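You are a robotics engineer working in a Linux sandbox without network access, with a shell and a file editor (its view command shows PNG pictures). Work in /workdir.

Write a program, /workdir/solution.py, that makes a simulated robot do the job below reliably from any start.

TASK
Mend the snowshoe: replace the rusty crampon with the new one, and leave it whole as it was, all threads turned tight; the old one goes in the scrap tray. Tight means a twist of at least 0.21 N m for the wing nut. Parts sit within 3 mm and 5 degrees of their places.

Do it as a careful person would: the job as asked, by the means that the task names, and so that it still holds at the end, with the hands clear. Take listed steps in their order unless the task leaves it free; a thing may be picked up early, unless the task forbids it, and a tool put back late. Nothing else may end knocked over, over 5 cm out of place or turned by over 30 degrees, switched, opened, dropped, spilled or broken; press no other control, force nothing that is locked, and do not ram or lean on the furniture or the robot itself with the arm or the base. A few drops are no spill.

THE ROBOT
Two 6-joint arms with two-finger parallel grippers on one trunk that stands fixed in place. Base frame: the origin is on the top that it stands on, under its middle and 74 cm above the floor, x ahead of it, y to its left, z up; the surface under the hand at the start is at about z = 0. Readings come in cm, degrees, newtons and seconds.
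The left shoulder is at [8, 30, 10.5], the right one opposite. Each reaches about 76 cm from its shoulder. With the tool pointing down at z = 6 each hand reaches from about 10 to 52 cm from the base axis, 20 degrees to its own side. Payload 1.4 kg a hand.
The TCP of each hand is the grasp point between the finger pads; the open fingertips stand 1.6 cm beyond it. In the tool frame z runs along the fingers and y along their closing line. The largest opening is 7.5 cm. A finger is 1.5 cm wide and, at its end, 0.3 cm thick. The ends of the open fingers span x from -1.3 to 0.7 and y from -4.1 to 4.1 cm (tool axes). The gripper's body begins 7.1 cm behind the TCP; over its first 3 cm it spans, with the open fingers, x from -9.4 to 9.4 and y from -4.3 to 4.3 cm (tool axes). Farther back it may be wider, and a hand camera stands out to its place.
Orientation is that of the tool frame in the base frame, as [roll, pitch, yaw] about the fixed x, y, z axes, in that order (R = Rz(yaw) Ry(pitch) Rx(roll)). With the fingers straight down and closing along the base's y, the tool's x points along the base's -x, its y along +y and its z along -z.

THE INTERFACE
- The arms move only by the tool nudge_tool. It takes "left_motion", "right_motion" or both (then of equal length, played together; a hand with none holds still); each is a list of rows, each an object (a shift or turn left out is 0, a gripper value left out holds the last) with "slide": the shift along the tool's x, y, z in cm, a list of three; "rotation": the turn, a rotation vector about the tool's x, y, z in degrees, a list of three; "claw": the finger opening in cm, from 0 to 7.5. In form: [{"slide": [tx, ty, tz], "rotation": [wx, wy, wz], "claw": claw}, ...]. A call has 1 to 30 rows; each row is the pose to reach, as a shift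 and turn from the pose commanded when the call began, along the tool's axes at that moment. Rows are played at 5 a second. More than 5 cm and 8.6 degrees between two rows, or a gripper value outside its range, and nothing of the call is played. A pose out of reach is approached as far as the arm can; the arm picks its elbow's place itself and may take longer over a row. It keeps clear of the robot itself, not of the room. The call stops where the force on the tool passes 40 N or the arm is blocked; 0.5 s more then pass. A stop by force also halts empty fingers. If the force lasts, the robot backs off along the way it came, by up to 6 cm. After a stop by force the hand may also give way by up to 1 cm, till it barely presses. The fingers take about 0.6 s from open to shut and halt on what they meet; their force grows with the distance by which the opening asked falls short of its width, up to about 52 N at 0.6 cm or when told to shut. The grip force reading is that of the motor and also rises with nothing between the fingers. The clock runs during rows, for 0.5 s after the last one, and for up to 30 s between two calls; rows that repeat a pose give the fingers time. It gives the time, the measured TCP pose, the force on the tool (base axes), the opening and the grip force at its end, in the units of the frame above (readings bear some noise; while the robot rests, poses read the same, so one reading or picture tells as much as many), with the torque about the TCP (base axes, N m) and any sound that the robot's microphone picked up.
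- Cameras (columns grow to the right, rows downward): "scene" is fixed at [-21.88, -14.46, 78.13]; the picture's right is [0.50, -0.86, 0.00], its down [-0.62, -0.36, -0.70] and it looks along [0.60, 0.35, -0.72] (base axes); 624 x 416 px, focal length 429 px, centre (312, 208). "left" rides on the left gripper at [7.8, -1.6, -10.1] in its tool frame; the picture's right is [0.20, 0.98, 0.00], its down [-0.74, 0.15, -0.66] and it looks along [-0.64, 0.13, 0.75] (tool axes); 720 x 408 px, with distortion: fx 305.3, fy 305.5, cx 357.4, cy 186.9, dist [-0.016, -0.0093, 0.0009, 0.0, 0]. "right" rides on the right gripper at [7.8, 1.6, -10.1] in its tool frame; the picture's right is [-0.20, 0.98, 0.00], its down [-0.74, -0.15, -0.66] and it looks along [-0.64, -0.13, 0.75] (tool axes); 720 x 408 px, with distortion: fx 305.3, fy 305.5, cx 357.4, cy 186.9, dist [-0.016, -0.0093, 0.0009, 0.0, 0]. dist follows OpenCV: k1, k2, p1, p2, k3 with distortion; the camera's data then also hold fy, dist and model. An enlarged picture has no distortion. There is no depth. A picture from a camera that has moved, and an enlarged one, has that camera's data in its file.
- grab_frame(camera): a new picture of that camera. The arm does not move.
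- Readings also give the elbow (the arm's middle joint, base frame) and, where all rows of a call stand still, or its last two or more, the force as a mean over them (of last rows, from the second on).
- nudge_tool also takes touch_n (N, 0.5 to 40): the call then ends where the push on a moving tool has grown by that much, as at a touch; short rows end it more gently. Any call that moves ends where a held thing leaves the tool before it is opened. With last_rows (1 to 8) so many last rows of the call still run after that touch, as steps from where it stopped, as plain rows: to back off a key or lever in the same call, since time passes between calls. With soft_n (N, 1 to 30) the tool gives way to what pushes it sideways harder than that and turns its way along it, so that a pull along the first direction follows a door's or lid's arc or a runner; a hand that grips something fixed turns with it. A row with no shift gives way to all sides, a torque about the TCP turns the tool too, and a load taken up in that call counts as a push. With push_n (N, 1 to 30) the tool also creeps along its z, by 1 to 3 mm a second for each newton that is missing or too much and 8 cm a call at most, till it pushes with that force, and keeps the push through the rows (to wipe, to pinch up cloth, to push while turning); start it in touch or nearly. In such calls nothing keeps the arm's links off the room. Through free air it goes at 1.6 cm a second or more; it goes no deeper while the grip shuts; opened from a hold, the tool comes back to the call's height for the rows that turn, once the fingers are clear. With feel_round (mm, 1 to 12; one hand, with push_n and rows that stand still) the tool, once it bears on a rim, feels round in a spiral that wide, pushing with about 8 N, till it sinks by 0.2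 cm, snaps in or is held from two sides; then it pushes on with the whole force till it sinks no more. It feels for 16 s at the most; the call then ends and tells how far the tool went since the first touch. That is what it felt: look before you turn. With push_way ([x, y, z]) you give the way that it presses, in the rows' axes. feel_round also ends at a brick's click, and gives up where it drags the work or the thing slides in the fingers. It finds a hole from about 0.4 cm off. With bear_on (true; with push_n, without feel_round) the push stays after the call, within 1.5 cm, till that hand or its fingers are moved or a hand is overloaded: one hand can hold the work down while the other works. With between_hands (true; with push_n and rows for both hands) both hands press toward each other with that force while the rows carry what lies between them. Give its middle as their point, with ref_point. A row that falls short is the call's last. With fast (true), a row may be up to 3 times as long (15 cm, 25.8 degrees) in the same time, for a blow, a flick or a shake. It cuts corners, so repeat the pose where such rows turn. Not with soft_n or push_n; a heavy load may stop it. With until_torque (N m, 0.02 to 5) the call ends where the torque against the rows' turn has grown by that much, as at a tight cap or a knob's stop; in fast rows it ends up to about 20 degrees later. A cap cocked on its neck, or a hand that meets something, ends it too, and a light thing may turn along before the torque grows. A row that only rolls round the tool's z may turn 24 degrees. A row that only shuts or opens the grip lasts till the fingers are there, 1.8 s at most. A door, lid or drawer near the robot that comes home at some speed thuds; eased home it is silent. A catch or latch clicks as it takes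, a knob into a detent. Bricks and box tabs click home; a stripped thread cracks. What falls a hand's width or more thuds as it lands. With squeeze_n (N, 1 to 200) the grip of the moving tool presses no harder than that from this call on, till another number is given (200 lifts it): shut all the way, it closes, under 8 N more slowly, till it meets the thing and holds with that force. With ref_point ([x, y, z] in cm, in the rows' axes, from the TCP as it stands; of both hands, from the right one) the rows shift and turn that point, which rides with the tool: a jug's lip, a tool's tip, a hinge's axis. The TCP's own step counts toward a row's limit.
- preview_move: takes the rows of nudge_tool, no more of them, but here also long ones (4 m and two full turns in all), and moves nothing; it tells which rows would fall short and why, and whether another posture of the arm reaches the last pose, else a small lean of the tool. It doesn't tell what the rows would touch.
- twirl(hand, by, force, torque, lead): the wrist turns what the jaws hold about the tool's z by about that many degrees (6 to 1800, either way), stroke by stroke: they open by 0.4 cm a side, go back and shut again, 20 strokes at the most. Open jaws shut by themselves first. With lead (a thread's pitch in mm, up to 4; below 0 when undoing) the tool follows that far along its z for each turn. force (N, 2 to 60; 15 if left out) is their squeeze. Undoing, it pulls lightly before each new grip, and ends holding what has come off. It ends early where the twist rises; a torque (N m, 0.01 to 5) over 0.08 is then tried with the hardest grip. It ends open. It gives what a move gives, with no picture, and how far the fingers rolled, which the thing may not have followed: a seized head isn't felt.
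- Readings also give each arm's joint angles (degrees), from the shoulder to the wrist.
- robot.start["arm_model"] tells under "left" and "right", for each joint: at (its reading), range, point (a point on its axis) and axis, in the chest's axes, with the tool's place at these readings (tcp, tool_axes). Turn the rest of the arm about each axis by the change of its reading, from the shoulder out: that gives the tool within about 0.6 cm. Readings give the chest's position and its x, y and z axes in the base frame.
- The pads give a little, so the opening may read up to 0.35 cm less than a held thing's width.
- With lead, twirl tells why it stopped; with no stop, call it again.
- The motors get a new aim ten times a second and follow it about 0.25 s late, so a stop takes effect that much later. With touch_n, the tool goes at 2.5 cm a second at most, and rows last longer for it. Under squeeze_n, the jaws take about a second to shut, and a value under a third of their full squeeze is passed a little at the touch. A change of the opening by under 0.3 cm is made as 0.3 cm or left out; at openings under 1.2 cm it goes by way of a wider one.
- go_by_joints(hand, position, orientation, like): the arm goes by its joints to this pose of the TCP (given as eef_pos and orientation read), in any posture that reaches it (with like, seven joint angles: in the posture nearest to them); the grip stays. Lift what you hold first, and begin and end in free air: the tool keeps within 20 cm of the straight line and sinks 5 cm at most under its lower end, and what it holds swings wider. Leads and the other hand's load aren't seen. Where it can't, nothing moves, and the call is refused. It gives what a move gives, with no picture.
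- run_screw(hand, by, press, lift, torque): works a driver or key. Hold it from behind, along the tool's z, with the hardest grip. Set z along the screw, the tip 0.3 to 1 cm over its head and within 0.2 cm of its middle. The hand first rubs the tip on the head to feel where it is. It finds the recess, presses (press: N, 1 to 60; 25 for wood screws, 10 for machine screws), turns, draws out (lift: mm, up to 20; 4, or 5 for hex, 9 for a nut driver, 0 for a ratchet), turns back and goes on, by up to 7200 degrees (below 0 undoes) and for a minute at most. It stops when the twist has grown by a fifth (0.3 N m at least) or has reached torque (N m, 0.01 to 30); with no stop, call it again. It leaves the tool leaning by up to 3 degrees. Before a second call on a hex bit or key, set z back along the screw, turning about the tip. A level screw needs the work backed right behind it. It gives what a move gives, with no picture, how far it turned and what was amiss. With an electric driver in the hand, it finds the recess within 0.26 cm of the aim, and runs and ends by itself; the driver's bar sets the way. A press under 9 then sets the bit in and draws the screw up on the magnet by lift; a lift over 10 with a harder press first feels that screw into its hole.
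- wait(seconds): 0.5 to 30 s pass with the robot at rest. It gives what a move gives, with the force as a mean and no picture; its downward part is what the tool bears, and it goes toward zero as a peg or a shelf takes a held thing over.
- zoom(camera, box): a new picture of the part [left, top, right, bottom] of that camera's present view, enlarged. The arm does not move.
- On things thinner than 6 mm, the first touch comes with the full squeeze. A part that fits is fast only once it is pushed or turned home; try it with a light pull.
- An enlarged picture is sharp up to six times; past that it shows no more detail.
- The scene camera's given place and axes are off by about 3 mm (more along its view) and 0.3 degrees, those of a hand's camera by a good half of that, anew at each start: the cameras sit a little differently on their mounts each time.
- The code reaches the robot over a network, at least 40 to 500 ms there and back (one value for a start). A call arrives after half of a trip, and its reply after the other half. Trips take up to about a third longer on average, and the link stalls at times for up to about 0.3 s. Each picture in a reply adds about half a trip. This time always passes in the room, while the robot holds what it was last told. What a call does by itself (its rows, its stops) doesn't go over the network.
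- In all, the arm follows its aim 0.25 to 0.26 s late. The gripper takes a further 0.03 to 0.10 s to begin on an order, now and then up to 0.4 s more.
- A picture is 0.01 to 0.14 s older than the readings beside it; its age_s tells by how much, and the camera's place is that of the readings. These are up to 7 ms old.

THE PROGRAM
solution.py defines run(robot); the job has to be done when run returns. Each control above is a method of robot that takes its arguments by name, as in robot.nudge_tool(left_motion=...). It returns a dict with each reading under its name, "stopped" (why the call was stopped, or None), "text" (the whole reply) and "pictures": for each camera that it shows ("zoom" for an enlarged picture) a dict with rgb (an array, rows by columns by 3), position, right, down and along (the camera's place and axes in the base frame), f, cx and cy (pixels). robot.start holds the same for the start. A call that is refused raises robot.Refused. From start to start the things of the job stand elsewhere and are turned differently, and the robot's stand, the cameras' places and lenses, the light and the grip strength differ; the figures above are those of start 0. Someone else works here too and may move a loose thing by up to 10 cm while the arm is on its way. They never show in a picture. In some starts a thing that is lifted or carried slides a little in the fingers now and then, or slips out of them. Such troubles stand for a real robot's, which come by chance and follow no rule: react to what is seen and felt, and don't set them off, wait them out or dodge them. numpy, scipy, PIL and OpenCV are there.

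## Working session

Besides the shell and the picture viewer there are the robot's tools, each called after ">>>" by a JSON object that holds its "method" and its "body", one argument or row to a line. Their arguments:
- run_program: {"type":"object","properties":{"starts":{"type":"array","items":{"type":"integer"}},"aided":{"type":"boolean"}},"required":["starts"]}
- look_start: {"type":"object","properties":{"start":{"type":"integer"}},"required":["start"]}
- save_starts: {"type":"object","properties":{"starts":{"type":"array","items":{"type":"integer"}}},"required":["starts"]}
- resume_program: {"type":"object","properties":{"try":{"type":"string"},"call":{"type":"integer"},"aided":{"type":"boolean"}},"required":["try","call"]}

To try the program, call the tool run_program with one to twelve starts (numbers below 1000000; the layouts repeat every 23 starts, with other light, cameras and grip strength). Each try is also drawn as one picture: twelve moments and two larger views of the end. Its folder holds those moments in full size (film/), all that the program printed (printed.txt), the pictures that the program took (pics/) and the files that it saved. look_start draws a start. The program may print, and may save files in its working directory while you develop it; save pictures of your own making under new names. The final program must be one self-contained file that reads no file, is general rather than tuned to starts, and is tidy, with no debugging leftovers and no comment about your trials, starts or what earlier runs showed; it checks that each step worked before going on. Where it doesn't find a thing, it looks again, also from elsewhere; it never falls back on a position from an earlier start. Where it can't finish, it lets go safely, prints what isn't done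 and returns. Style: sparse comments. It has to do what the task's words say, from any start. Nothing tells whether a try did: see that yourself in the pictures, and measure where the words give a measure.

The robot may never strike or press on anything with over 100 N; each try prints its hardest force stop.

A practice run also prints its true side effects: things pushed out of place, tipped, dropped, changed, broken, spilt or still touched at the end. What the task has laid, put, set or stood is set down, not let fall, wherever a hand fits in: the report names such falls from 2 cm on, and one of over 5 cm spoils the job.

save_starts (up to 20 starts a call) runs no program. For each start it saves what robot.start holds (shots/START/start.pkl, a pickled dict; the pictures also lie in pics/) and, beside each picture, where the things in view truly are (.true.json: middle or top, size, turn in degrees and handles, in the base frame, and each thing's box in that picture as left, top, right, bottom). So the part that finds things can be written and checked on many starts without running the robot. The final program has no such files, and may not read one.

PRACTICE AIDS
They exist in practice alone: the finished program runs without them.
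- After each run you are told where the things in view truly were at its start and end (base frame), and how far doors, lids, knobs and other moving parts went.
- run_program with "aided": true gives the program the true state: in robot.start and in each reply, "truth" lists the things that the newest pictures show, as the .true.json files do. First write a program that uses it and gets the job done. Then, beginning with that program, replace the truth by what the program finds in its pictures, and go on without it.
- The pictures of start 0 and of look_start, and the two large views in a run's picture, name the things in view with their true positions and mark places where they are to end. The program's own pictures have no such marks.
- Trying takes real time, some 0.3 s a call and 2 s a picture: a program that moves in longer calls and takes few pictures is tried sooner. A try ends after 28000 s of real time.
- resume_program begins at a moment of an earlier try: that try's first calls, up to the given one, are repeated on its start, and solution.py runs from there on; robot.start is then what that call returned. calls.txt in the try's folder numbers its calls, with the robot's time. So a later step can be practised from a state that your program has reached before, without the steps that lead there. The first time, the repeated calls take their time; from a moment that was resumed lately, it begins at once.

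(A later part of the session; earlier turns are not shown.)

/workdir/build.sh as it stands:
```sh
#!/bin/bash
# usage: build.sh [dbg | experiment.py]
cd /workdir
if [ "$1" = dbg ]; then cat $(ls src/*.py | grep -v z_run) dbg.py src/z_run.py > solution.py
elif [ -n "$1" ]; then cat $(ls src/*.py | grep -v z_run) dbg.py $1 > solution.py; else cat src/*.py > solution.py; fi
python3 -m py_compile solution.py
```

```bash
cd /workdir && sed -n 1,420p src/g_job.py
```

```text
# ---------------------------------------------------------------- the job

NUT_SEAT = CRAMPON_THICK + BAR_THICK
NUT_PITCH = 0.1
NUT_FREE = 1.36
TIGHT = 0.3
KNOB_TOP = 2.55
CARRY_Z = 4.0
CLEAR_Z = 6.0
SWING = 110
LOOKOUT = pose((20, 0, 21), turn((0, -25, 0))) @ hand_pose((0, 0, 0), 0)
LOOKOUTS = (75, 30, -15, -60)
FALL_HEIGHTS = (0, 2.5, 7.3, 9)

Grip = namedtuple('Grip', 'width opening z headings slide')
CRAMPON_GRIP = Grip(5.4, 6.5, 0.12 + FINGERTIP, (0, 180), 1.25)
BAR_GRIP = Grip(1.58, 3.4, 1.0 + FINGERTIP, (90, 270, 0, 180), 0)
NUT_GRIP = Grip(3.0, 3.9, 1.32 + FINGERTIP, (90, 270), 0)


class Lost(Unfinished):
    """A part is not where it was thought to be."""

    def __init__(self, part, how='is not where it was'):
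        super().__init__(f'the {part.name} {how}')
        self.part = part


class Part:
    """A loose thing. place is its pose in the room, or in the tool's frame while an arm holds it.

    It is askew from when it fell or was knocked until it is next set down.
    """

    def __init__(self, name, pattern, size, grip=None):
        self.name, self.pattern, self.body, self.size, self.grip = name, pattern, pattern.body, np.array(size), grip
        self.place, self.arm, self.askew = None, None, False

    def holds(self, freedom=0):
        """The poses of a hand that grips the part, in the part's frame; with more freedom, shifted and leaning too."""
        shifts = span(freedom * self.grip.slide, 1.25)
        return [hand_pose((shift, 0, self.grip.z), heading) @ nudge((0, 0, 0, 0, pitch, 0))
                for shift, pitch, heading in grid(shifts, span(freedom * 12, 12), self.grip.headings)]

    def face(self):
        """The height of its upper face."""
        return 9 - cast(np.array([0.3, 0.3, 9]), np.array([[0, 0, -1.0]]), [(self.body, pose())])[0][0]

    def underside(self, place):
        return apply(place, grid((-0.5, 0.5), (-0.5, 0.5), [0]) * self.size)

    def balls(self, place):
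        radius = min(self.size[1:]) / 2 + 0.2
        points = grid(*[np.linspace(radius - half, half - radius, int(half / radius) + 1) if half > radius else [0]
                        for half in self.size[:2] / 2], [radius - 0.2])
        return np.c_[apply(place, points), np.full(len(points), radius)]


def above(place, height):
    return place @ pose((0, 0, height))


class Job:
    def __init__(self, robot):
        self.robot = robot
        self.arms = self.left, self.right = Arm(robot, 'left'), Arm(robot, 'right')
        self.snowshoe = Part('snowshoe', SHOE_PATTERN, (44, 14.7, 0))
        self.old = Part('rusty crampon', OLD_PATTERN, (10.8, 5.4, 2.1), CRAMPON_GRIP)
        self.new = Part('new crampon', NEW_PATTERN, (10.8, 5.4, 2.1), CRAMPON_GRIP)
        self.bar = Part('clamp bar', BAR_PATTERN, (9.2, 2.1, 2.25), BAR_GRIP)
        self.nuts = [Part('wing nut', NUT_PATTERN, (3.0, 1.73, 2.48), NUT_GRIP) for _ in STUDS]
        self.tray = Part('scrap tray', TRAY_PATTERN, (16, 12, 3.2))
        self.leaflet = Part('leaflet', LEAFLET_PATTERN, (42, 19.3, 26.5))
        self.parts = [self.old, self.new, self.bar, *self.nuts, self.tray, self.leaflet]
        self.seated, self.missing, self.creep = [], [], None

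    @property
    def shoe(self):
        return self.snowshoe.place

    def on_shoe(self, x, y, z, yaw=0.0):
        return self.shoe @ flat(x, y, z, yaw)

    def height(self, frame):
        return frame[2, 3] - PLATE_Z

    def other(self, arm):
        return self.right if arm is self.left else self.left

    def held(self, arm):
        return next((part for part in self.parts if part.arm is arm), None)

    def standing(self, without=()):
        return [(part.body, part.place) for part in self.parts
                if part.place is not None and not part.arm and part not in without]

    def shoe_parts(self, frame):
        return [] if frame is None else [(SHOE, frame)] + [(STUD, frame @ pose((x, 0, 0))) for x in STUDS]

    def surroundings(self, *without):
        cradle = [] if self.shoe is None else [(CRADLE, self.shoe)]
        return self.shoe_parts(self.shoe) + cradle + self.standing(without)

    def fixtures(self):
        return [(MAST, pose())] + [(BASE, flat(*arm.points[0, :2], 0)) for arm in self.arms]

    def over_shoe(self, points, margin=0.0):
        return np.all(np.abs(apply(inv(self.shoe), points)[..., :2] + (5.5, 0)) < np.add((22, 7.4), margin), axis=-1)

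    def on_top(self, part):
        return part.place is not None and not part.arm and self.height(part.place) > -3

    # -------- seeing

    def scenery(self, arm, tool, without=(), shoe=True):
        """What may hide a thing from a hand's camera."""
        things = fingers(arm.gap, tool) + self.standing(without) + self.shoe_parts(self.shoe if shoe else None)
        return things + [(part.body, tool @ part.place) for part in self.parts
                         if part.arm is arm and part not in without]

    def look(self, eye, box=None):
        """A picture by an arm's camera or, with no arm, by the fixed one, which knows what the arms hide in it."""
        view = eye.look(box) if eye else take_view(self.robot, 'scene', box)
        view.arms = [(MAST, pose())] + [(part.body, part.arm.tool @ part.place) for part in self.parts if part.arm]
        for arm in self.arms:
            view.arms += fingers(arm.gap, arm.tool) if arm is eye else arm.shape()
        return view

    def may_lie(self, part, place):
        """Tells whether a place is clear of the robot and the leaflet, and on the snowshoe if it is off the table."""
        if part is self.snowshoe:
            return True
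        middle = np.array([[*place[:2, 3], place[2, 3] + 1, 1]])
        on_top, fixed = self.height(place) > -3, self.fixtures() + [thing for thing in self.standing() if thing[0] is LEAFLET]
        return clearance(middle, fixed) > 0 and self.over_shoe(place[:3, 3], 2 if on_top else -2) == on_top

    def spot(self, eye, part, z, things):
        """Tells whether a camera finds a part by its colour and confirms it by its edges, and notes its place."""
        view = self.look(eye)
        for guess, score in spots([view], part.pattern, z, things, count=6):
            if score > 0.4 and self.may_lie(part, guess):
                close = self.look(eye, box_around(view, apply(guess, part.pattern.outside), 2.5 if eye else 1.3))
                slack = [2, 2, 2, 3, 3, 6] if eye else [1, 1, 0.3, 0.4, 0.4, 6]
                seen = fit_lying(close, part.body, guess, things + close.arms, 2.0, slack)
                if seen.share > 0.62:
                    middle = seen.frame[:3, 3] if eye else close.on_level(close.project(seen.frame[:3, 3]), z)
                    part.place, part.askew = flat(*middle[:2], z, yaw_of(seen.frame)), False
                    return True
        return False

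    def lookouts(self):
        """Arms and poses from which their cameras overlook the table."""
        for arm, way in zip(self.arms, (-1, 1)):
            for bearing in LOOKOUTS:
                lookout = flat(*arm.points[0, :2], 0, way * bearing) @ LOOKOUT
                if self.room(arm, lookout) > 2:
                    yield arm, lookout

    def viewpoint(self, arm, part, heading, rise):
        """The pose near a heading, with room for the hand, from which its camera sees most of a part; or None."""
        rim = apply(part.place, border(*part.size[:2] / 2, part.size[2], 1))
        options = grid(span(80, 40), (0, 5, 10), span(12, 6), (rise, rise + 4, rise + 9))
        costs = np.abs(options[:, 0]) / 250 + 0.015 * np.linalg.norm(options[:, 1:], axis=1)
        worth, chosen = -np.inf, None
        for cost, (swing, back, side, up) in zip(np.sort(costs), options[np.argsort(costs)]):
            if worth > 0.8 - cost:
                break
            hand = arm.leaned(flat(*part.place[:3, 3], heading + swing) @ hand_pose((-back, side, up), 0))
            eye = hand @ arm.mount
            local = apply(inv(eye), rim)
            depth = cast(eye[:3, 3], unit(rim - eye[:3, 3]), self.scenery(arm, hand, [part]))[0]
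            inside = np.all(np.abs(local[:, :2]) < local[:, 2:] * (0.95, 0.52), axis=1)
            seen = np.mean(inside & (depth > np.linalg.norm(local, axis=1)))
            if seen - cost > worth and self.room(arm, hand, self.load(arm)) > 2:
                worth, chosen = seen - cost, hand
        return chosen

    def find(self, part, z=0.0):
        """Tells whether a thing is found lying level, by the fixed camera or from one lookout after another."""
        things = [] if part is self.snowshoe else self.surroundings(part)
        if self.spot(None, part, z, things) or self.spot(self.left, part, z, things):
            return True
        for arm, lookout in self.lookouts():
            self.go_alone(arm, lookout)
            if self.spot(None, part, z, things) or self.spot(arm, part, z, things):
                return True
        return False

    def sightings(self, part, last):
        """The likeliest places of a part that fell at a pose."""
        views = [self.look(None)]
        views.append(self.look(None, box_around(views[0], apply(levelled(last, 4), border(15, 15, 0, 15)), 1)))
        near = [(arm, arm.leaned(flat(*last[:2, 3], 18, arm.bearing(last) + swing) @ hand_pose((-4, 0, 0), 0)))
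                for arm in self.arms for swing in (0, 70, -70)]
        for arm, hand in [(arm, hand) for arm, hand in near if self.room(arm, hand) > 2][:3]:
            self.go_alone(arm, hand, 7)
            views.append(self.look(arm))
        found, places = [], []
        for z in FALL_HEIGHTS:
            pattern = part.pattern._replace(colour=CHROME) if part is self.new and z > 5 else part.pattern
            found += spots(views, pattern, z, self.surroundings(), area_around(last, 18))
        for place, score in sorted(found, key=lambda hit: -hit[1]):
            if score > 0.35 and self.may_lie(part, place) and all(distance(place, other) > 3 for other in places):
                places.append(place)
        return places[:3]

    def close_views(self, part):
        """Enlarged pictures of a part from up to three sides."""
        for arm in self.arms:
            hands = [self.viewpoint(arm, part, arm.bearing(part.place) + swing, 7) for swing in (-70, 0, 70)]
            views, rim = [], apply(part.place, border(*part.size[:2] / 2 + 1.5, 1, 1))
            for hand in (hand for hand in hands if hand is not None):
                if not arm.registered:
                    self.overlook(arm)
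                self.go_alone(arm, hand, 7)
                if self.over_shoe(part.place[:3, 3], 5):
                    self.register(arm)
                views.append(self.look(arm, box_around(self.look(arm), rim, 1)))
            if views:
                return views
        return []

    def confirm(self, part, place):
        """Tells whether a part is seen near a place, and notes how it lies there."""
        part.place, upright = place, part.pattern.body
        views = self.close_views(part)
        fits = [(fit_views(views, body, levelled(place, place[2, 3]) @ flat(0, 0, 0, yaw) @ nudge((0, 0, 0, *tilt, 0))), body)
                for body in dict.fromkeys([upright, OVERTURNED.get(upright, upright)]) if views
                for yaw in (range(0, 180, 30) if upright is NUT else (0, 180))
                for tilt in ((0, 0), (22, 0), (-22, 0), (0, 18), (0, -18))]
        seen, body = max(fits, key=lambda option: option[0].share, default=(Fit(place, 0, None), None))
        if seen.share < 0.6 or distance(seen.frame, place) > 5:
            part.place = None
            return False
        part.body, part.askew = body, tilt_of(seen.frame) > 5 or seen.frame[2, 3] > 1.2
        part.place = seen.frame if part.askew else levelled(seen.frame, 0)
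        return True

    def find_fallen(self, part, last):
        """Tells whether a part that fell or was knocked at a pose is found near it, lying anyhow."""
        if part in self.seated:
            self.seated.remove(part)
        return (not part.askew and self.confirm(part, last)
                or any(self.confirm(part, place) for place in self.sightings(part, last)))

    def register(self, arm, rough=False):
        """Takes a picture and sets the arm's estimate right by the snowshoe in it."""
        view = arm.look(CLOSE_BOX)
        parts = self.shoe_parts(pose()) + [(part.body, inv(self.shoe) @ part.place) for part in self.seated]
        others = self.scenery(arm, view.tool, self.seated, shoe=False)
        fits = [] if rough else [fit(view, parts, self.shoe, [0.3, 0.3, 0.3, 1, 1, 1], others, reaches=(12, 6, 3))]
        if rough or fits[0].share < 0.7:
            pivot = pose(view.on_level(view.size / 2, PLATE_Z), view.frame[:3, :3])
            about = [(body, inv(pivot) @ self.shoe @ place) for body, place in parts]
            reach, tilts = (4, (0, -4, 4)) if rough else (2.4, [0])
            for tilt in tilts:
                steps = grid(span(reach, reach / 16), span(reach, reach / 16), [0], [tilt], [0], span(1.5 * reach, 3))
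                guess = catch(view, about, pivot, steps, 2 * reach, others) @ inv(pivot) @ self.shoe
                fits.append(fit(view, parts, guess, [1, 1, 1, 4, 4, 4], others, reaches=(18, 12, 8, 5, 3)))
        view.registered = best(*fits).share > (0.7 if rough else 0.65)
        if view.registered:
            arm.learn(view, self.shoe, best(*fits))
        return view

    def overlook(self, arm, swings=(0, 35, -35)):
        """Takes a hand over the binding plate and sets its estimate right there."""
        for swing in swings:
            self.go_alone(arm, hand_pose(self.on_shoe(0, 0, 7.5)[:3, 3], arm.bearing(self.shoe) + swing), 5)
            if self.register(arm, not arm.registered).registered:
                arm.registered = True
                return
        raise Lost(self.snowshoe)

    def see_standing(self, part, reach=0.3, angle=12):
        """Refines the pose of a part that stands on the snowshoe."""
        view = self.register(self.left)
        others = self.scenery(self.left, view.tool, [part])
        steps = grid(span(reach, 0.1), span(reach, 0.1), [0], [0], [0], span(angle, 4))
        guess = catch(view, [(part.body, pose())], part.place, steps, 2.5, others)
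        seen = fit(view, [(part.body, pose())], guess, [0.3, 0.3, 0.03, 0.3, 0.3, 8], others, reaches=(6, 4, 3))
        if seen.share < 0.6:
            raise Lost(part)
        part.place = seen.frame if tilt_of(part.place) > 3 else levelled(seen.frame, part.place[2, 3])

    def see_on_table(self, arm, part, wide=False):
        """Refines the pose of a part on the table, and the arm's estimate by that it lies level."""
        view, z = self.look(arm, WIDE_BOX if wide else CLOSE_BOX), part.place[2, 3]
        others = self.surroundings(part)
        slack = np.r_[1, 1, 0.25 + arm.doubt()[2], [0.4 + arm.doubt()[3:5].max()] * 2, 8]
        seen = fit_lying(view, part.body, part.place, others + view.arms, 3.0 if wide else 1.2, slack, 0.25)
        if wide and seen.share < 0.8:
            guess = spots([view], part.pattern, z, others, area_around(part.place), 1)[0][0]
            guess = flat(*guess[:3, 3], yaw_of(part.place) + wrap(yaw_of(guess) - yaw_of(part.place), 180))
            seen = best(seen, fit_lying(view, part.body, guess, others + view.arms, 1.2, slack))
        if seen.share < (0.7 if wide else 0.6):
            raise Lost(part)
        from_tool, free = inv(view.tool) @ seen.frame, np.diag([30.0, 30, 0, 0, 0, 30]) ** 2
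        arm.learn(view, levelled(seen.frame, z), seen._replace(spread=seen.spread + free))
        part.place = levelled(arm.tool @ from_tool, z)

    def see_askew(self, arm, part, wide=False):
        """Refines the whole pose of a part that may lie anyhow."""
        if self.over_shoe(part.place[:3, 3], 5):
            self.register(arm)
        view = self.look(arm, WIDE_BOX if wide else CLOSE_BOX)
        seen = fit_lying(view, part.body, part.place, view.arms, 1.0, [0.3, 0.3, 0.2, 2, 2, 3], 0.25, ANY)
        if seen.share < 0.55:
            raise Lost(part)
        part.place = seen.frame

    def see_on_stud(self, view, nut, x, wide=False):
        """Measures how high a nut sits on its stud and how it is turned."""
        others, alone, fits = self.scenery(self.left, view.tool, [nut]), [(NUT, pose())], []
        steps = grid([0], [0], span(0.6 if wide else 0.15, 0.05), [0], [0], span(24, 3))
        for yaw in range(0, 180 if wide else 1, 45):
            guess = self.on_shoe(x, 0, self.height(nut.place), yaw_of(inv(self.shoe) @ nut.place) + yaw)
            guess = catch(view, alone, guess, steps, 2, others)
            fits.append(fit(view, alone, guess, [0.03, 0.03, 0.3, 0.5, 0.5, 10], others, reaches=(6, 4, 3)))
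        return best(*fits)

    def see_in_hand(self, view, part):
        """Refines how a part sits in the fingers. Tells whether it was seen there."""
        others, about = self.scenery(part.arm, view.tool, [part]), [(part.body, part.place)]
        seen = fit(view, about, view.tool, [0.1, 0.05, 0.06, 0.7, 2, 1], others, reaches=(6, 4, 3))
        if seen.share < 0.7:
            steps = grid(span(0.6, 0.1), [0], span(0.6, 0.1), [0], span(15, 3), [0])
            guess = catch(view, about, view.tool, steps, 2.5, others)
            wider = fit(view, about, guess, [0.3, 0.05, 0.3, 1, 5, 2], others, reaches=(8, 5, 3, 3))
            seen = best(seen, wider)
        if seen.share > 0.5:
            part.place = inv(view.tool) @ seen.frame @ part.place
        return seen.share > 0.5

    # -------- moving

    def obstacles(self, arm, without=()):
        """A function that tells the room around sets of balls."""
        things, other = self.surroundings(*without) + self.fixtures(), self.other(arm)
        others = other.balls(other.joints, *self.load(other))

        def room(balls):
            apart = np.linalg.norm(balls[..., None, :3] - others[:, :3], axis=-1) - balls[..., None, 3] - others[:, 3]
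            over_table = (balls[..., 2] - balls[..., 3]).min(-1) + 2.5
            return np.min([clearance(balls, things), apart.min((-2, -1)), over_table], axis=0)
        return room

    def load(self, arm, claw=None):
        """Balls for the fingers and for what they hold."""
        part = self.held(arm)
        return [finger_balls(max(arm.gap, claw or 0))] + ([part.balls(part.place)] if part else [])

    def room(self, arm, hand, extra=(), touched=()):
        """The room around an arm and some more balls with the hand at a pose, far below 0 if that is out of reach."""
        joints = arm.posture(hand)
        return -99 if joints is None else self.obstacles(arm, touched)(arm.balls(joints, *extra))

    def finger_room(self, arm, hand, part, *touched):
        """The room around an arm that is about to grip a part, or to let go of it."""
        return self.room(arm, hand, [finger_balls(part.grip.opening) - (0, 0, 0.5, 0)], [part, *touched])

    def travel(self, arm, target, claw=None):
        """Goes through free air to a pose, leaning as much as the reach needs. A load is kept low and off the snowshoe."""
        def risk(balls):
            if len(extra) < 2:
                return 0
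            carried = balls[:, -len(extra[1]):, :3]
            over = self.over_shoe(carried, 1).mean(1)
            return np.sum(0.02 * carried[..., 2].mean(1) + 0.4 * np.maximum(over - min(over[0], over[-1]), 0))

        goal, extra = arm.posture(arm.leaned(target)), self.load(arm, claw)
        if goal is None:
            raise Unfinished(f'a place is out of reach of the {arm.side} arm')
        route = arm.route(goal, self.obstacles(arm), extra, risk)
        if route.room < -0.5:
            raise Unfinished(f'the {arm.side} arm has no clear way')
        lead = difference(arm.command, arm.chain(arm.joints)[0])
        commands = [shifted(arm.chain(joints)[0], lead * share)
                    for joints, share in zip(route.path, np.linspace(1, 0, len(route.path)))]
        stopped = arm.send(commands[1:] or commands, claw, fast=True)
        self.check_hold(arm)
        if stopped:
            raise Unfinished(f'the {arm.side} arm was stopped on its way: {stopped}')

    def go_alone(self, arm, target, claw=None):
        self.rest(self.other(arm))
        self.travel(arm, target, None if self.held(arm) else claw)

    def rest(self, arm):
        outward = 1 if arm is self.left else -1
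        place = apply(flat(*arm.points[0, :2], 0, 45 * outward), (24, 0, 15))
        if norm(arm.tool[:3, 3] - place) > 4:
            self.travel(arm, hand_pose(place, -15 * outward))

    def lift(self, arm, rise, claw=None, wobble=0.0):
        if rise > 0:
            poses = [arm.leaned(step) for step in line(arm.goal, raised(arm.goal, rise), 0.25 if wobble else 1)]
            arm.play(wobbled(poses, wobble), claw)
            self.check_hold(arm)

    def check_hold(self, arm):
        part = self.held(arm)
        if part and arm.gap < part.grip.width - 0.7:
            part.place, part.arm, part.askew = arm.tool @ part.place, None, True
            raise Lost(part, 'left the fingers')

    def shut(self, arm, part):
        arm.grip(0, squeeze_n=60)
        for _ in range(2):
            if arm.reply[arm.side + '_gripper_force'] < 15:
                arm.grip(0)
        if abs(arm.gap - part.grip.width + 0.12) > 0.3:
            arm.grip(part.grip.opening)
            raise Lost(part, 'was not between the fingers')
        held = inv(arm.tool) @ part.place
        held[1, 3] = 0
        part.place, part.arm = held, arm
        if part in self.seated:
            self.seated.remove(part)
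```

```bash
cd /workdir && sed -n 421,770p src/g_job.py
```

```text
    def release(self, part, place):
        arm, part.place, part.arm, part.askew = part.arm, place, None, False
        arm.grip(part.grip.width + 0.9)

    def lower_onto(self, arm, part, hand):
        arm.play(wobbled(line(arm.goal, hand, 0.25) + [hand] * 6, 1.5))
        if arm.tool[2, 3] > hand[2, 3] + 0.15:
            arm.command = arm.read
            arm.play(wobbled([hand] * 10, 1.0))
        self.shut(arm, part)

    # -------- on the snowshoe

    def shoe_holds(self, arm, holds, *places):
        """Those of the holds with which an arm can handle a part at these places on the snowshoe."""
        return [hold for hold in holds if all(self.room(arm, arm.leaned(raised(place @ hold, rise), lean)) > 1
                                              for place in places for rise, lean in ((0, 0), (2.5, 5)))]

    def take_from_shoe(self, part, hold):
        """Grips a part that lies on the snowshoe and lifts it clear."""
        arm = self.left
        rise = part.size[2] + FINGERTIP + 0.6 - part.grip.z
        hover = max(rise, KNOB_TOP + FINGERTIP + 0.4 - self.height(part.place @ hold))
        self.travel(arm, raised(part.place @ hold, hover + 0.5), part.grip.opening)
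        for height in (hover, rise):
            arm.settle(raised(part.place @ hold, height), within=0.2)
            self.see_standing(part)
        self.lower_onto(arm, part, part.place @ hold)
        self.see_in_hand(self.register(arm), part)
        self.lift_clear(part)

    def lift_clear(self, part):
        """Draws a held part up off the studs, and on until it is seen to be above all on the snowshoe."""
        arm = part.arm
        self.lift(arm, STUD_TOP + 0.7 - self.height(arm.goal @ part.place), wobble=1.0)
        for _ in range(4):
            self.lift(arm, CARRY_Z + 0.5 + PLATE_Z - part.underside(arm.tool @ part.place)[:, 2].min())
            self.see_in_hand(self.register(arm), part)
            if part.underside(arm.tool @ part.place)[:, 2].min() > PLATE_Z + CARRY_Z - 0.6:
                return
        raise Unfinished(f'the {part.name} does not come clear of the snowshoe')

    def line_up(self, part, target, within):
        """Brings a held part to a pose over the snowshoe, by sight. Returns the last view."""
        arm = part.arm
        for _ in range(4):
            arm.settle(target @ inv(part.place), within=max(within, 0.07))
            self.check_hold(arm)
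            view = self.register(arm)
            self.see_in_hand(view, part)
            miss = difference(view.tool @ part.place, target)
            if norm(miss[:2]) + np.radians(abs(miss[5])) * part.size[0] / 3 < within and norm(miss[3:5]) < 1.5:
                break
        return view

    def carry_over(self, part, target):
        arm = part.arm
        if distance(arm.tool, target) > 25 or self.height(arm.tool) < 0:
            self.travel(arm, levelled(target, PLATE_Z + CARRY_Z + 1.5) @ inv(part.place))
            if not self.register(arm).registered:
                raise Lost(self.snowshoe)
        self.travel(arm, levelled(target, PLATE_Z + CARRY_Z) @ inv(part.place))

    def park(self, part, spot):
        """Sets a held part down on the deck."""
        arm = part.arm
        self.carry_over(part, spot)
        self.line_up(part, raised(spot, 1.6), 0.3)
        down = raised(spot, -0.1) @ inv(part.place)
        arm.play(wobbled(line(arm.goal, down, 0.25) + [down] * 4, 1.0))
        self.check_hold(arm)
        self.release(part, levelled(arm.tool @ part.place, spot[2, 3]))
        self.lift(arm, KNOB_TOP + FINGERTIP + 0.8 - self.height(arm.tool))
        self.see_standing(part)

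    def thread_on(self, part, seat):
        """Lowers a held part over the studs down to its seat, and lets go."""
        arm = part.arm
        ready = levelled(seat, PLATE_Z + STUD_TOP + 0.3)
        self.carry_over(part, seat)
        for _ in range(6):
            if not self.line_up(part, ready, 0.06 if part in self.nuts else 0.1).registered:
                raise Lost(self.snowshoe)
            entered = raised(ready, -0.3 - min(0.7, STUD_TOP - self.height(seat))) @ inv(part.place)
            arm.play(wobbled(line(arm.goal, entered, 0.07) + [entered] * 6, 1.0, fade=False) + [entered])
            self.check_hold(arm)
            view = self.register(arm)
            self.see_in_hand(view, part)
            now = view.tool @ part.place
            if self.height(now) < STUD_TOP - 0.35 and tilt_of(now) < 4:
                break
            self.lift(arm, 1.2)
        else:
            raise Unfinished(f'the {part.name} does not go over the studs')
        home = raised(seat, -0.12) @ inv(part.place)
        arm.play(wobbled(line(arm.goal, home, 0.12) + [home] * 8, 1.0))
        self.release(part, seat)
        self.lift(arm, max(KNOB_TOP, self.height(seat) + part.size[2]) + FINGERTIP + 0.5 - self.height(arm.tool))

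    def check_seat(self, arm, part, seat):
        view = self.register(arm)
        seen = fit(view, [(part.body, pose())], seat, [0.3, 0.3, 0.3, 3, 3, 3], self.scenery(arm, view.tool, [part]))
        miss = difference(seen.frame, seat)
        if seen.share < 0.6 or norm(miss[:3]) > 0.22 or norm(miss[3:]) > 3:
            raise Lost(part, 'does not lie in its seat')
        part.place, part.askew = levelled(seen.frame, seat[2, 3]), False
        self.seated.append(part)

    # -------- on the table

    def takers(self, part, place, options, least=1.5):
        """Those options of arm and hold that have room at a place, roomy and plain ones first."""
        rated = []
        for arm, hold in options:
            room = self.finger_room(arm, place @ hold, part)
            if (room > least and self.room(arm, place @ hold) > 0.4
                    and self.finger_room(arm, arm.leaned(above(place, 5) @ hold, 9), part) > max(least, 0.4)):
                awkward = abs(hold[0, 3]) / 5 + 3 * hold[2, 3] - tilt_of(place @ hold) / 20 + (arm is self.right)
                rated.append((awkward - min(room, 2.2) - 3 * min(room, 0.5), arm, hold))
        return [option[1:] for option in sorted(rated, key=lambda option: option[0])]

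    def pick_up(self, arm, part, hold):
        """Grips a part where it lies and lifts it. Returns False if it proves to lie otherwise than planned for."""
        planned, see = part.place, self.see_askew if part.askew else self.see_on_table
        self.go_alone(arm, above(part.place, 7) @ hold, part.grip.opening)
        see(arm, part, wide=True)
        for height in (3.5, 2.2):
            change = difference(part.place, planned)
            if norm(change[:3]) > 4 or norm(change[3:]) > 20 or self.finger_room(arm, part.place @ hold, part) < -0.2:
                return False
            arm.settle(above(part.place, height) @ hold, within=0.2)
            see(arm, part)
        on_top = self.on_top(part)
        self.lower_onto(arm, part, above(part.place, -0.15) @ hold)
        self.see_in_hand(arm.look(CLOSE_BOX), part)
        if on_top:
            self.lift_clear(part)
        else:
            self.lift(arm, 3)
        return True

    def set_down(self, part, hand, floor):
        """Lowers a held part with the hand toward a pose until it lies on the floor given, and lets go."""
        arm = part.arm
        low = floor - part.underside(hand @ part.place)[:, 2].min()
        arm.settle(raised(hand, low + 3.5), within=0.3)
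        self.check_hold(arm)
        down = raised(hand, floor - (hand @ part.place)[2, 3] - 0.3)
        down = raised(down, max(0, low - 1.5 - down[2, 3] + hand[2, 3]))
        arm.play(wobbled(line(arm.goal, down, 0.3) + [down] * 4, 1.0))
        self.check_hold(arm)
        arm.command = arm.read
        self.release(part, levelled(arm.tool @ part.place, floor))
        self.lift(arm, 5)

    def free_spots(self, part, near):
        """Free places for a part on the table, roomy and near ones first."""
        places = [flat(x, y, 0, yaw) for x, y, yaw in grid(range(8, 35, 2), range(-22, 25, 2), range(0, 360, 20))]
        rooms = self.obstacles(self.left, [part])(np.array([part.balls(raised(place, 2.5)) for place in places]))
        costs = [distance(place, near) + abs(wrap(yaw_of(place) - yaw_of(near))) / 15 - 4 * min(room, 5)
                 for place, room in zip(places, rooms)]
        return [places[k] for k in np.argsort(costs) if rooms[k] > 2]

    def lay_on_table(self, part, spot):
        arm = part.arm
        self.travel(arm, raised(spot, 4) @ inv(part.place))
        self.see_in_hand(arm.look(CLOSE_BOX), part)
        self.set_down(part, spot @ inv(part.place), 0)

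    def relay(self, part, wanted):
        """Lays a part where it can be taken with one of the wanted options of arm and hold."""
        options = [(arm, raised(hold, rise)) for arm in self.arms for hold in part.holds(2) for rise in (0, 0.5)]
        free = self.free_spots(part, part.place)
        slips = grid((-0.7, 0.7), (-0.7, 0.7), [0], [0], [0], (-5, 5))
        for arm, hold in self.takers(part, part.place, options, 0.1 if part.askew else 0.4)[:6]:
            for spot in free:
                if (self.takers(part, spot, [(arm, hold)])
                        and all(self.takers(part, spot @ nudge(slip), wanted) for slip in slips)):
                    if self.pick_up(arm, part, hold):
                        self.lay_on_table(part, spot)
                        self.see_on_table(arm, part, wide=True)
                    self.rest(arm)
                    return
        self.drag(part)

    def drag(self, part):
        """Draws a part that lies too near to something into the open, under the tips of shut fingers."""
        ways = np.array([turn((0, 0, angle))[0] for angle in range(0, 360, 20)] + [(0, 0, 0)])
        rooms = self.obstacles(self.left, [part])(np.array([part.balls(shifted(part.place, 6 * way + (0, 0, 4))) for way in ways]))
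        way, face, options = ways[rooms.argmax()], part.face(), []
        for arm in self.arms if rooms[-1] < min(5, rooms.max() - 1) and not self.on_top(part) else []:
            for x, lean, swing in grid(span(4, 2), (0, 15, 30), span(90, 30)):
                tip = hand_pose(apply(part.place, (x, 0, face)), arm.bearing(part.place) + swing)
                hand = shifted(tip, (0, 0, 0, *lean * np.cross((0, 0, 1), way))) @ pose((0, 0, -FINGERTIP))
                path = [shifted(hand, (0, 0, 2) + way), hand, shifted(hand, 6 * way), shifted(hand, 6 * way + (0, 0, 4))]
                room = min(self.room(arm, step, [finger_balls(0)], [part]) for step in path)
                if room > 0.4:
                    options.append((min(room, 1.5) - lean / 60 - abs(x) / 8, arm, path))
        if not options:
            raise Lost(part, 'is out of reach')
        _, arm, (over, touch, end, clear) = max(options, key=lambda option: option[0])
        self.go_alone(arm, shifted(over, (0, 0, 2) + way), 0)
        arm.settle(over, within=0.2)
        arm.go(touch, step=0.4)
        arm.play([touch] * 5 + line(touch, end, 0.4), push_n=4, push_way=(-touch[2, :3]).tolist())
        arm.command = arm.read
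        arm.go(clear, step=1)
        part.place, part.askew = shifted(part.place, 6 * way), True
        raise Lost(part, 'had to be drawn into the open')

    def fetch(self, part, wanted):
        """Takes a part from the table, or from where it fell, with one of the wanted options of arm and hold."""
        for _ in range(6):
            takers = self.takers(part, part.place, wanted, 0.3 if part.askew else 1.5)
            if not takers:
                self.relay(part, wanted)
                continue
            arm, hold = takers[0]
            if not arm.registered:
                self.overlook(arm)
            if self.pick_up(arm, part, hold):
                return
            self.rest(arm)
        raise Unfinished(f'the {part.name} cannot be taken')

    def over_tray(self, part):
        """The hand's pose that lays a held part in the tray with the least lean and enough room."""
        arm, options = part.arm, []
        for x, side, yaw, rise in grid(span(1.5, 1.5), (0, 180), span(24, 12), (0, 1, 2)):
            hand = arm.leaned(self.tray.place @ flat(x, 0, TRAY_FLOOR + rise, side + yaw) @ inv(part.place))
            if np.abs(part.underside(inv(self.tray.place) @ hand @ part.place)[:, 0]).max() < 7:
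                drop = rise + np.ptp(part.underside(hand @ part.place)[:, 2]) / 2
                room = min(self.room(arm, hand), self.finger_room(arm, hand, part, self.tray),
                           self.room(arm, arm.leaned(raised(hand, 6))))
                options.append((2 * drop + 2 * max(2 - room, 0) + abs(yaw) / 30 + abs(x) / 5, rise, hand))
        cost, rise, hand = min(options, key=lambda option: option[0])
        if cost > 16:
            raise Lost(self.tray, 'is out of reach')
        return hand, TRAY_FLOOR + rise

    def see_tray(self, arm, heading):
        hand = self.viewpoint(arm, self.tray, heading, 11)
        if hand is None:
            raise Lost(self.tray, 'is out of reach')
        self.travel(arm, hand)
        self.see_on_table(arm, self.tray, wide=True)

    def scrap(self, part):
        """Lays a held part in the tray, and makes sure that the tray is still around it."""
        arm = part.arm
        self.see_tray(arm, heading_of(self.over_tray(part)[0]))
        self.see_in_hand(arm.look(CLOSE_BOX), part)
        hand, floor = self.over_tray(part)
        self.travel(arm, raised(hand, 6))
        self.set_down(part, hand, floor)
        part.place = levelled(part.place, TRAY_FLOOR)
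        self.see_tray(arm, heading_of(hand))

    # -------- wing nuts

    def stroke_start(self, nut, way):
        """The hand's pose on the wings from which it can turn the farthest, and how far that is."""
        ahead = self.left.bearing(nut.place)
        start = (way * (yaw_of(nut.place) + 90 - ahead) + SWING) % 180 - SWING
        return hand_pose(nut.place[:3, 3] + (0, 0, nut.grip.z), ahead + way * start), SWING - 10 - start

    def over_nut(self, nut, x, way):
        """Swings the open fingers round to a nut's wings and measures the nut."""
        arm = self.left
        for attempt in range(4):
            hand, _ = self.stroke_start(nut, way)
            hover = raised(hand, max(KNOB_TOP + FINGERTIP + 0.6 - self.height(hand), 0))
            if distance(arm.tool, hover) > 2.5:
                self.travel(arm, raised(hover, CLEAR_Z - self.height(hover)), 5.0)
            start = raised(arm.goal, max(hover[2, 3] - arm.goal[2, 3], 0))
            angle = wrap(heading_of(hover) - arm.bearing(hover)) - wrap(heading_of(start) - arm.bearing(hover))
            swing = [shifted(hover, (0, 0, 0, 0, 0, -a)) for a in np.linspace(angle, 0, int(abs(angle) / 20) + 2)]
            arm.play([start] + swing, [nut.grip.opening] + [5.0] * len(swing), fast=True)
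            before = arm.tool
            seen = self.see_on_stud(self.register(arm), nut, x, attempt > 0)
            if self.creep is not None:
                self.creep = np.clip(self.creep + 0.6 * difference(arm.tool, before)[:2], -0.4, 0.4)
            if seen.share > 0.68:
                nut.place = self.on_shoe(x, 0, self.height(seen.frame), yaw_of(inv(self.shoe) @ seen.frame))
                if abs(difference(self.stroke_start(nut, way)[0], arm.tool)[5]) < 25:
                    return
        raise Lost(nut, 'is not seen on its stud')

    def grip_nut(self, nut, x, way):
        """Takes a nut by its wings. Returns how far the hand can turn it."""
        arm = self.left
        self.over_nut(nut, x, way)
        hand, angle = self.stroke_start(nut, way)
        if norm(difference(arm.tool, hand)[:2]) > 0.25:
            arm.settle(pose((*hand[:2, 3], arm.goal[2, 3]), hand[:3, :3]), within=0.15)
        arm.play([pose((*hand[:2, 3], arm.goal[2, 3]), hand[:3, :3]), raised(hand, 0.1)], nut.grip.opening)
        self.shut(arm, nut)
        return angle

    def twist(self, x, angle, step, press=0.0, **options):
        """Turns the hand about a stud, leaning against the creep that earlier strokes gave the snowshoe."""
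        arm, axis = self.left, self.on_shoe(x, 0, 0)
        start = inv(axis) @ arm.tool
        self.creep = np.zeros(2) if self.creep is None else self.creep
        return arm.play([shifted(axis @ flat(0, 0, a / 360 * NUT_PITCH - press, a) @ start, self.creep * abs(a) / 180)
                         for a in np.linspace(0, angle, int(np.ceil(abs(angle) / step)) + 1)[1:]], **options)

    def leave_nut(self, nut, x, height):
        self.release(nut, self.on_shoe(x, 0, height, yaw_of(inv(self.shoe) @ self.left.tool @ nut.place)))

    def unscrew(self, nut, x):
        """Turns a nut off its stud and lifts it clear."""
        arm, self.creep = self.left, None
        for _ in range(30):
            angle = self.grip_nut(nut, x, 1)
            height = self.height(arm.tool @ nut.place) + angle / 360 * NUT_PITCH
            self.twist(x, angle, 15, fast=True)
            if height > NUT_FREE - 0.07 and arm.gap > nut.grip.width - 0.5:
                low = arm.tool
                arm.play(wobbled(line(arm.goal, raised(low, 0.9), 0.15), 1.0))
                seen = self.see_in_hand(self.register(arm), nut)
                if seen and self.height(arm.tool @ nut.place) > NUT_FREE + 0.25:
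                    self.lift_clear(nut)
                    return
                arm.go(raised(low, -0.2), step=0.4)
            self.leave_nut(nut, x, min(height, NUT_FREE))
        raise Unfinished('a wing nut does not come off')

    def tighten(self, nut, x):
        """Turns a nut down its stud until it twice in a row resists with the full twist."""
        arm, stops, self.creep = self.left, 0, None
        for _ in range(30):
            angle = self.grip_nut(nut, x, -1)
            height, before = self.height(arm.tool @ nut.place), arm.joints[5]
            stopped = self.twist(x, -angle, 7.5, 0.25 * (height > NUT_FREE - 0.15), until_torque=TIGHT)
            turned = abs(arm.joints[5] - before)
            height = max(height - turned / 360 * NUT_PITCH, NUT_SEAT)
            self.leave_nut(nut, x, height)
            stops = stops + 1 if stopped and height < NUT_SEAT + 0.3 else 0
            if stops >= 2 and turned < 20:
                self.lift(arm, CLEAR_Z - self.height(arm.tool))
                return
        raise Unfinished('a wing nut does not turn tight')
```

```bash
cd /workdir && cat src/h_steps.py src/z_run.py; cat exp_drop.py; cat lg.sh
```

```text
# ---------------------------------------------------------------- the steps

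NUT_SPOTS = ((-9.3, -2.9), (-9.3, 2.9))
BAR_SPOT = (-19.5, 0)
TRIES = 7


class Mender(Job):
    """The steps of the job. Each can be begun anew from wherever a mishap left its part."""

    def steps(self):
        return [('find the things', self.survey),
                ('take off the rear wing nut', lambda: self.remove_nut(0)),
                ('take off the front wing nut', lambda: self.remove_nut(1)),
                ('take off the clamp bar', self.remove_bar),
                ('scrap the rusty crampon', self.remove_crampon),
                ('fit the new crampon', lambda: self.mount(self.new, 0)),
                ('fit the clamp bar', lambda: self.mount(self.bar, CRAMPON_THICK)),
                ('tighten the front wing nut', lambda: self.mount_nut(1)),
                ('tighten the rear wing nut', lambda: self.mount_nut(0))]

    def survey(self):
        self.rest(self.right)
        self.rest(self.left)
        views = [self.look(None)]
        self.require(self.snowshoe, self.find(self.snowshoe, PLATE_Z))
        self.old.place, self.bar.place = self.shoe, self.on_shoe(0, 0, CRAMPON_THICK)
        for nut, x in zip(self.nuts, STUDS):
            nut.place = self.on_shoe(x, 0, NUT_SEAT)
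        self.seated = [self.old, self.bar]
        for swing in (0, 70, -70):
            self.overlook(self.left, swing + np.array([0, 20, -20]))
            views.append(self.look(self.left))
        views.append(self.look(None))
        self.right.error[9:13] = self.left.error[9:13]
        place, score = spots(views, LEAFLET_PATTERN, 0, self.shoe_parts(self.shoe), area_around(self.shoe, 40), 1)[0]
        self.leaflet.place = place if score > 0.35 else None
        for part in (self.new, self.tray):
            self.require(part, self.find(part))

    @staticmethod
    def require(part, found):
        if not found:
            raise Unfinished(f'the {part.name} is not found')

    def facing(self, nut, place):
        """A place for a held nut, turned so that the hand is at ease there."""
        return flat(*place[:3, 3], nut.arm.bearing(place) - 75 - heading_of(inv(nut.place)))

    def on_stud(self, nut, x):
        return not nut.arm and norm(apply(inv(self.shoe), nut.place[:3, 3])[:2] - (x, 0)) < 0.3

    def take(self, part, goal=None):
        """Gets a part into a hand, with a hold that suits the place on the snowshoe where it is to go, if any."""
        if part.arm:
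            return
        if part.askew or not self.on_top(part):
            arms = self.arms if part is self.new else [self.left]
            self.fetch(part, [(arm, hold) for arm in arms for hold in (
                part.holds(2) if goal is None else self.shoe_holds(arm, part.holds(1), goal))])
            return
        self.rest(self.right)
        if part in self.nuts:
            ease = self.left.bearing(part.place) - 20
            holds = sorted(part.holds(), key=lambda hold: abs(wrap(heading_of(part.place @ hold) - ease)))
        else:
            holds = self.shoe_holds(self.left, part.holds(), part.place, part.place if goal is None else goal)
        if not holds:
            raise Unfinished(f'the {part.name} is out of reach')
        self.take_from_shoe(part, holds[0])

    def remove_nut(self, index):
        nut, spot = self.nuts[index], self.on_shoe(*NUT_SPOTS[index], DECK_Z)
        if self.on_stud(nut, STUDS[index]):
            self.unscrew(nut, STUDS[index])
        self.take(nut, spot)
        self.park(nut, self.facing(nut, spot))

    def remove_bar(self):
        spot = self.on_shoe(*BAR_SPOT, DECK_Z)
        self.take(self.bar, spot)
        self.park(self.bar, spot)

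    def in_tray(self, part):
        return not part.arm and np.all(np.abs(apply(inv(self.tray.place), part.place[:3, 3])) < (4, 3.5, 1))

    def remove_crampon(self):
        if not self.in_tray(self.old):
            self.take(self.old)
            self.scrap(self.old)
        if not self.in_tray(self.old):
            self.old.askew = True
            raise Lost(self.old, 'is not in the tray')
        self.rest(self.left)

    def mount(self, part, height):
        if part.body is not part.pattern.body:
            raise Unfinished(f'the {part.name} lies upside down')
        seat = self.on_shoe(0, 0, height)
        arm, miss = self.left, difference(part.place, seat)
        if part.arm or norm(miss[:3]) > 0.3 or norm(miss[3:]) > 3:
            self.take(part, seat)
            arm = part.arm
            self.thread_on(part, seat)
        else:
            self.overlook(arm)
        self.check_seat(arm, part, seat)
        if arm is self.right:
            self.rest(arm)

    def mount_nut(self, index):
        nut, x = self.nuts[index], STUDS[index]
        if not self.on_stud(nut, x):
            seat = self.on_shoe(x, 0, NUT_FREE)
            self.take(nut, seat)
            self.thread_on(nut, self.facing(nut, seat))
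        self.tighten(nut, x)

    def back_off(self, arm):
        self.lift(arm, min(5, CLEAR_Z - self.height(arm.tool)))

    def locate_snowshoe(self):
        riders = [(rider, inv(self.shoe) @ rider.place) for rider in self.parts if self.on_top(rider)]
        self.left.registered = self.right.registered = False
        self.require(self.snowshoe, self.find(self.snowshoe, PLATE_Z))
        for rider, place in riders:
            rider.place = self.shoe @ place
        self.overlook(self.left)

    def locate(self, part):
        last, fallen = part.place, part.askew or self.on_top(part)
        if part is not self.snowshoe:
            part.place = None
        try:
            for arm in self.arms:
                self.rest(arm)
            if part is self.snowshoe:
                self.locate_snowshoe()
            elif fallen:
                self.require(part, self.find_fallen(part, last) or self.find(part))
            else:
                self.require(part, self.find(part) or part.grip and self.find_fallen(part, last))
        finally:
            part.place = last if part.place is None else part.place

    def attempt(self, step):
        """Runs a step. After a mishap it backs off, finds what is missing and begins the step anew."""
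        for number in range(1, TRIES + 1):
            try:
                if number > 1:
                    for arm in self.arms:
                        self.back_off(arm)
                while self.missing:
                    self.locate(self.missing[0])
                    self.missing.pop(0)
                return step()
            except Unfinished as trouble:
                if isinstance(trouble, Lost) and trouble.part not in self.missing:
                    self.missing.append(trouble.part)
                if number == TRIES:
                    raise
                print(f'Trying again: {trouble}.')

    def clear_hand(self, arm):
        """Lays down what an arm still holds and takes the arm out of the way."""
        self.back_off(arm)
        part = self.held(arm)
        if part:
            hold = inv(part.place)
            for spot in self.free_spots(part, arm.tool @ part.place):
                if self.takers(part, spot, [(arm, hold)]):
                    self.lay_on_table(part, spot)
                    break
        self.rest(arm)


def run(robot):
    job = Mender(robot)
    steps = job.steps()
    try:
        while steps:
            job.attempt(steps[0][1])
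            steps.pop(0)
        print('The snowshoe is mended.')
    except (Unfinished, robot.Refused) as trouble:
        print(f'Stopped: {trouble}. Not done: {", ".join(name for name, _ in steps)}.')
    for arm in job.arms:
        try:
            job.clear_hand(arm)
        except (Unfinished, robot.Refused) as trouble:
            print(f'The {arm.side} hand is not clear: {trouble}.')

TRIES=12
def run(robot):
    job=Mender(robot); rng=np.random.default_rng(int(robot.start['pictures']['scene']['rgb'].sum())%100000)
    left={job.old:2,job.new:3}
    for A in job.arms:
        def send(c,claws=None,A=A,f=A.send,**k):
            p=job.held(A)
            if p in left and left[p] and claws is None and len(c)>1 and not k.get('squeeze_n'):
                hit=np.flatnonzero(rng.random(len(c))<(1/14 if k.get('fast') else 1/110))
                if len(hit):
                    n=hit[0]; left[p]-=1; c=c[:n+2]
                    log(f'{CALLS[0]:4d} DROP',p.name,(inv(job.shoe)@shifted(c[n],A.offset(A.joints))@p.place)[:3,3],'fast' if k.get('fast') else 'slow')
                    f(c,[None]*n+[6.0]*(len(c)-n),**k); f([A.command]*2,0.0)
                    A.command=A.read
                    return 'dropped'
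            return f(c,claws,**k)
        A.send=send
    steps=job.steps()[:6]
    try:
        while steps:
            job.attempt(steps[0][1]); steps.pop(0)
        print('Done.',list(left.values()))
    except (Unfinished,robot.Refused) as t: print('Stopped',t,len(steps),list(left.values()))
    for arm in job.arms:
        try: job.clear_hand(arm)
        except (Unfinished,robot.Refused) as t: print('not clear',t)
#!/bin/bash
# lg.sh run from to [pattern]
awk -v a=$2 -v b=$3 '$1+0>=a && $1+0<=b' /workdir/runs/$1/log.txt | grep -E "${4:-.}" | sed -E 's/ +/ /g; s/ left \[.*//; s/\[ /\[/g; s/ t=[0-9.]+//; s/ g=[0-9.]+//' | cut -c1-${W:-150}
```

```bash
cd /workdir && cp -r src src_bak5 && ./build.sh exp_drop.py && cat dbg.py | head -120
```

```text
import pickle, time, functools
np.set_printoptions(precision=2,suppress=True,linewidth=190)
LOG=open('log.txt','w',buffering=1)
def log(*a): print(*a,file=LOG)
def short(a):
    r=a.reply; h=a.side
    return f"t={r.get('clock')} F={r[h+'_contact_force']} T={r[h+'_ft_torque']} gap={r[h+'_finger_gap']} g={r[h+'_gripper_force']} roll={r[h+'_joint angles'][6]}"
def extra(r):
    return [l for l in r['text'].split('\n') if not l.startswith(('left_','right_','chest','clock','stops so far','left joints','right joints','stopped in'))]
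def p6(T): return np.r_[T[:3,3],turn_vector(T)]
def true_shoe(robot):
    o=[t for t in robot.start['truth'] if t['name']=='snowshoe'][0]
    return flat(*o['centre'][:2],7.8,o['yaw'])@pose((5.42,0,0))
TRUTH={}; QUIET=[0]; LAST=[0]; CALLS=[0]; COUNT=[0,0]; DEPTH=[0]; VIEWS=[]
def watch(J):
    def out(*a): log(f'{CALLS[0]:4d}'+' '*DEPTH[0],*a)
    def rel(T): return T if J.shoe is None else inv(J.shoe)@T
    def wrapm(obj,name,after=None,quiet=False):
        f=getattr(obj,name)
        def g(*a,**k):
            if not quiet: out(name,*[x.name for x in a if isinstance(x,Part)],*[x.side for x in a if isinstance(x,Arm) and x.side=='right'],*[round(x,2) for x in a if isinstance(x,(int,float))])
            DEPTH[0]+=1
            try: r=f(*a,**k)
            except Unfinished as e:
                out('!!',name,repr(e)); raise
            finally: DEPTH[0]-=1
            if after: after(r,*a,**k)
            return r
        setattr(obj,name,g)
    class Counter:
        def __init__(s,r): s.r=r
        def __getattr__(s,n):
            f=getattr(s.r,n)
            if n in('start','Refused'): return f
            def g(**k):
                CALLS[0]+=1; r=f(**k)
                for o in r.get('truth') or []:
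                    if 'centre' in o: TRUTH[o['name']]=(o['centre'],o['yaw'])
                return r
            return g
    J.robot=Counter(J.robot)
    for A in (J.left,J.right):
        A.robot=J.robot
        def sent(r,c,*a,A=A,**k):
            T=rel(A.tool); out('.',A.side[0],len(c),'at',T[:3,3],round(heading_of(T)),'lag',difference(A.tool,A.goal),short(A),r or '',extra(A.reply) or '')
        wrapm(A,'send',sent,True)
        def learn(v,known,seen,f=A.learn,A=A):
            d=difference(known@inv(seen.frame)@v.tool,v.tool); f(v,known,seen); out('learn',round(seen.share,2),d,'left',difference(A.tool,v.tool)[:3])
        A.learn=learn
        wrapm(A,'route',lambda r,*a:out('route',len(r.path),round(r.room,1),round(r.cost,1)),True)
    def take_view_(robot,camera,box=None,f=take_view):
        v=f(robot,camera,box); COUNT[box is None]+=1; v.index=(camera if box is None else 'zoom',CALLS[0]); VIEWS[:]=[(CALLS[0],camera,v)]; return v
    globals()['take_view']=take_view_
    def keep(v,arm):
        pickle.dump(dict(call=CALLS[0],index=COUNT[0]-1,kind=v.index[0],frame=v.frame,tool=getattr(v,'tool',arm.tool),gap=arm.gap,truth=dict(TRUTH),shoe=J.shoe,parts=[(p.name,p.place,p.arm and p.arm.side) for p in J.parts]),STATES); STATES.flush()
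    STATES=open('states.pkl','wb')
    wrapm(J,'register',lambda v,arm,*a,**k:(v.registered or out('!! not registered'),keep(v,arm)),True)
    wrapm(J,'see_standing',lambda r,p,*a,**k:out('standing',p6(rel(p.place))),True)
    wrapm(J,'see_on_table',lambda r,arm,p,*a,**k:(out('on table',p.name,p6(p.place)),keep(VIEWS[-1][2],arm)),True)
    wrapm(J,'see_on_stud',lambda r,*a,**k:out('on stud',round(r.share,2),p6(rel(r.frame))),True)
    wrapm(J,'check_seat',lambda r,a,p,*b,**k:out('seat',p.name,p6(rel(p.place))),True)
    wrapm(J,'find',lambda r,p,*a,**k:out('found',p.name,r and p6(p.place)),True)
    wrapm(J,'see_askew',lambda r,a,p,*b,**k:out('askew',p.name,'OVER' if p.body is not p.pattern.body else '',p6(rel(p.place)),'world',p.place[:3,3],round(yaw_of(p.place))),True)
    wrapm(J,'confirm',lambda r,p,F,**k:out('confirmed',r,p6(F)[[0,1,2,5]],*(('OVER' if p.body is not p.pattern.body else 'up',p.askew,p6(rel(p.place)),'world',apply(p.place,(0,0,1.05)),round(yaw_of(p.place))) if r else ()),'truly',TRUTH.get(p.name.replace('new ',''))),True)
    wrapm(J,'close_views',lambda r,p,**k:out('close views',p.name,[v.index[1] for v in r]),True)
    wrapm(J,'look',lambda v,eye,*a,**k:keep(v,eye or J.left),True)
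    g=globals()
    def spots_(*a,f=spots,**k):
        r=f(*a,**k); out('spots',[(p6(F)[[0,1,5]].round(1).tolist(),round(s,2)) for F,s in r[:2]]); return r
    def fit_lying_(*a,f=fit_lying,**k):
        r=f(*a,**k); QUIET[0] or out('lying',round(r.share,2),p6(r.frame)); return r
    def fit_views_(v,b,F,f=fit_views):
        QUIET[0]=1; r=f(v,b,F); QUIET[0]=0
        if r.share>0.5: out('hypothesis',round(r.share,2),'OVER' if b in OVERTURNED.values() else 'up',p6(rel(r.frame)))
        return r
    g['fit_views']=fit_views_
    def fit_(*a,f=fit,**k):
        r=f(*a,**k); LAST[0]=r.share; return r
    g['fit']=fit_
    g['spots'],g['fit_lying']=spots_,fit_lying_
    wrapm(J,'see_in_hand',lambda r,v,p,**k:(out('in hand',round(LAST[0],2),p6(p.place@hand_pose((0,0,p.grip.z),round(heading_of(inv(p.place))/90)*90)),'->',p6(rel(v.tool@p.place))),keep(v,p.arm)),True)
    for n in dir(J):
        if n in 'travel rest shut release lift take_from_shoe pick_up find_fallen line_up park thread_on unscrew tighten twist scrap relay fetch locate set_down survey remove_nut remove_bar remove_crampon mount mount_nut overlook lift_clear see_tray clear_hand lay_on_table drag'.split(): wrapm(J,n)
def truly(robot,name):
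    o=[t for t in robot.start['truth'] if t['name']==name and t['yaw']!=45]
    return flat(*o[0]['centre'][:2],0,o[0]['yaw']) if o else None

class Mender(Mender):
    def __init__(self,robot):
        super().__init__(robot); watch(self)
```

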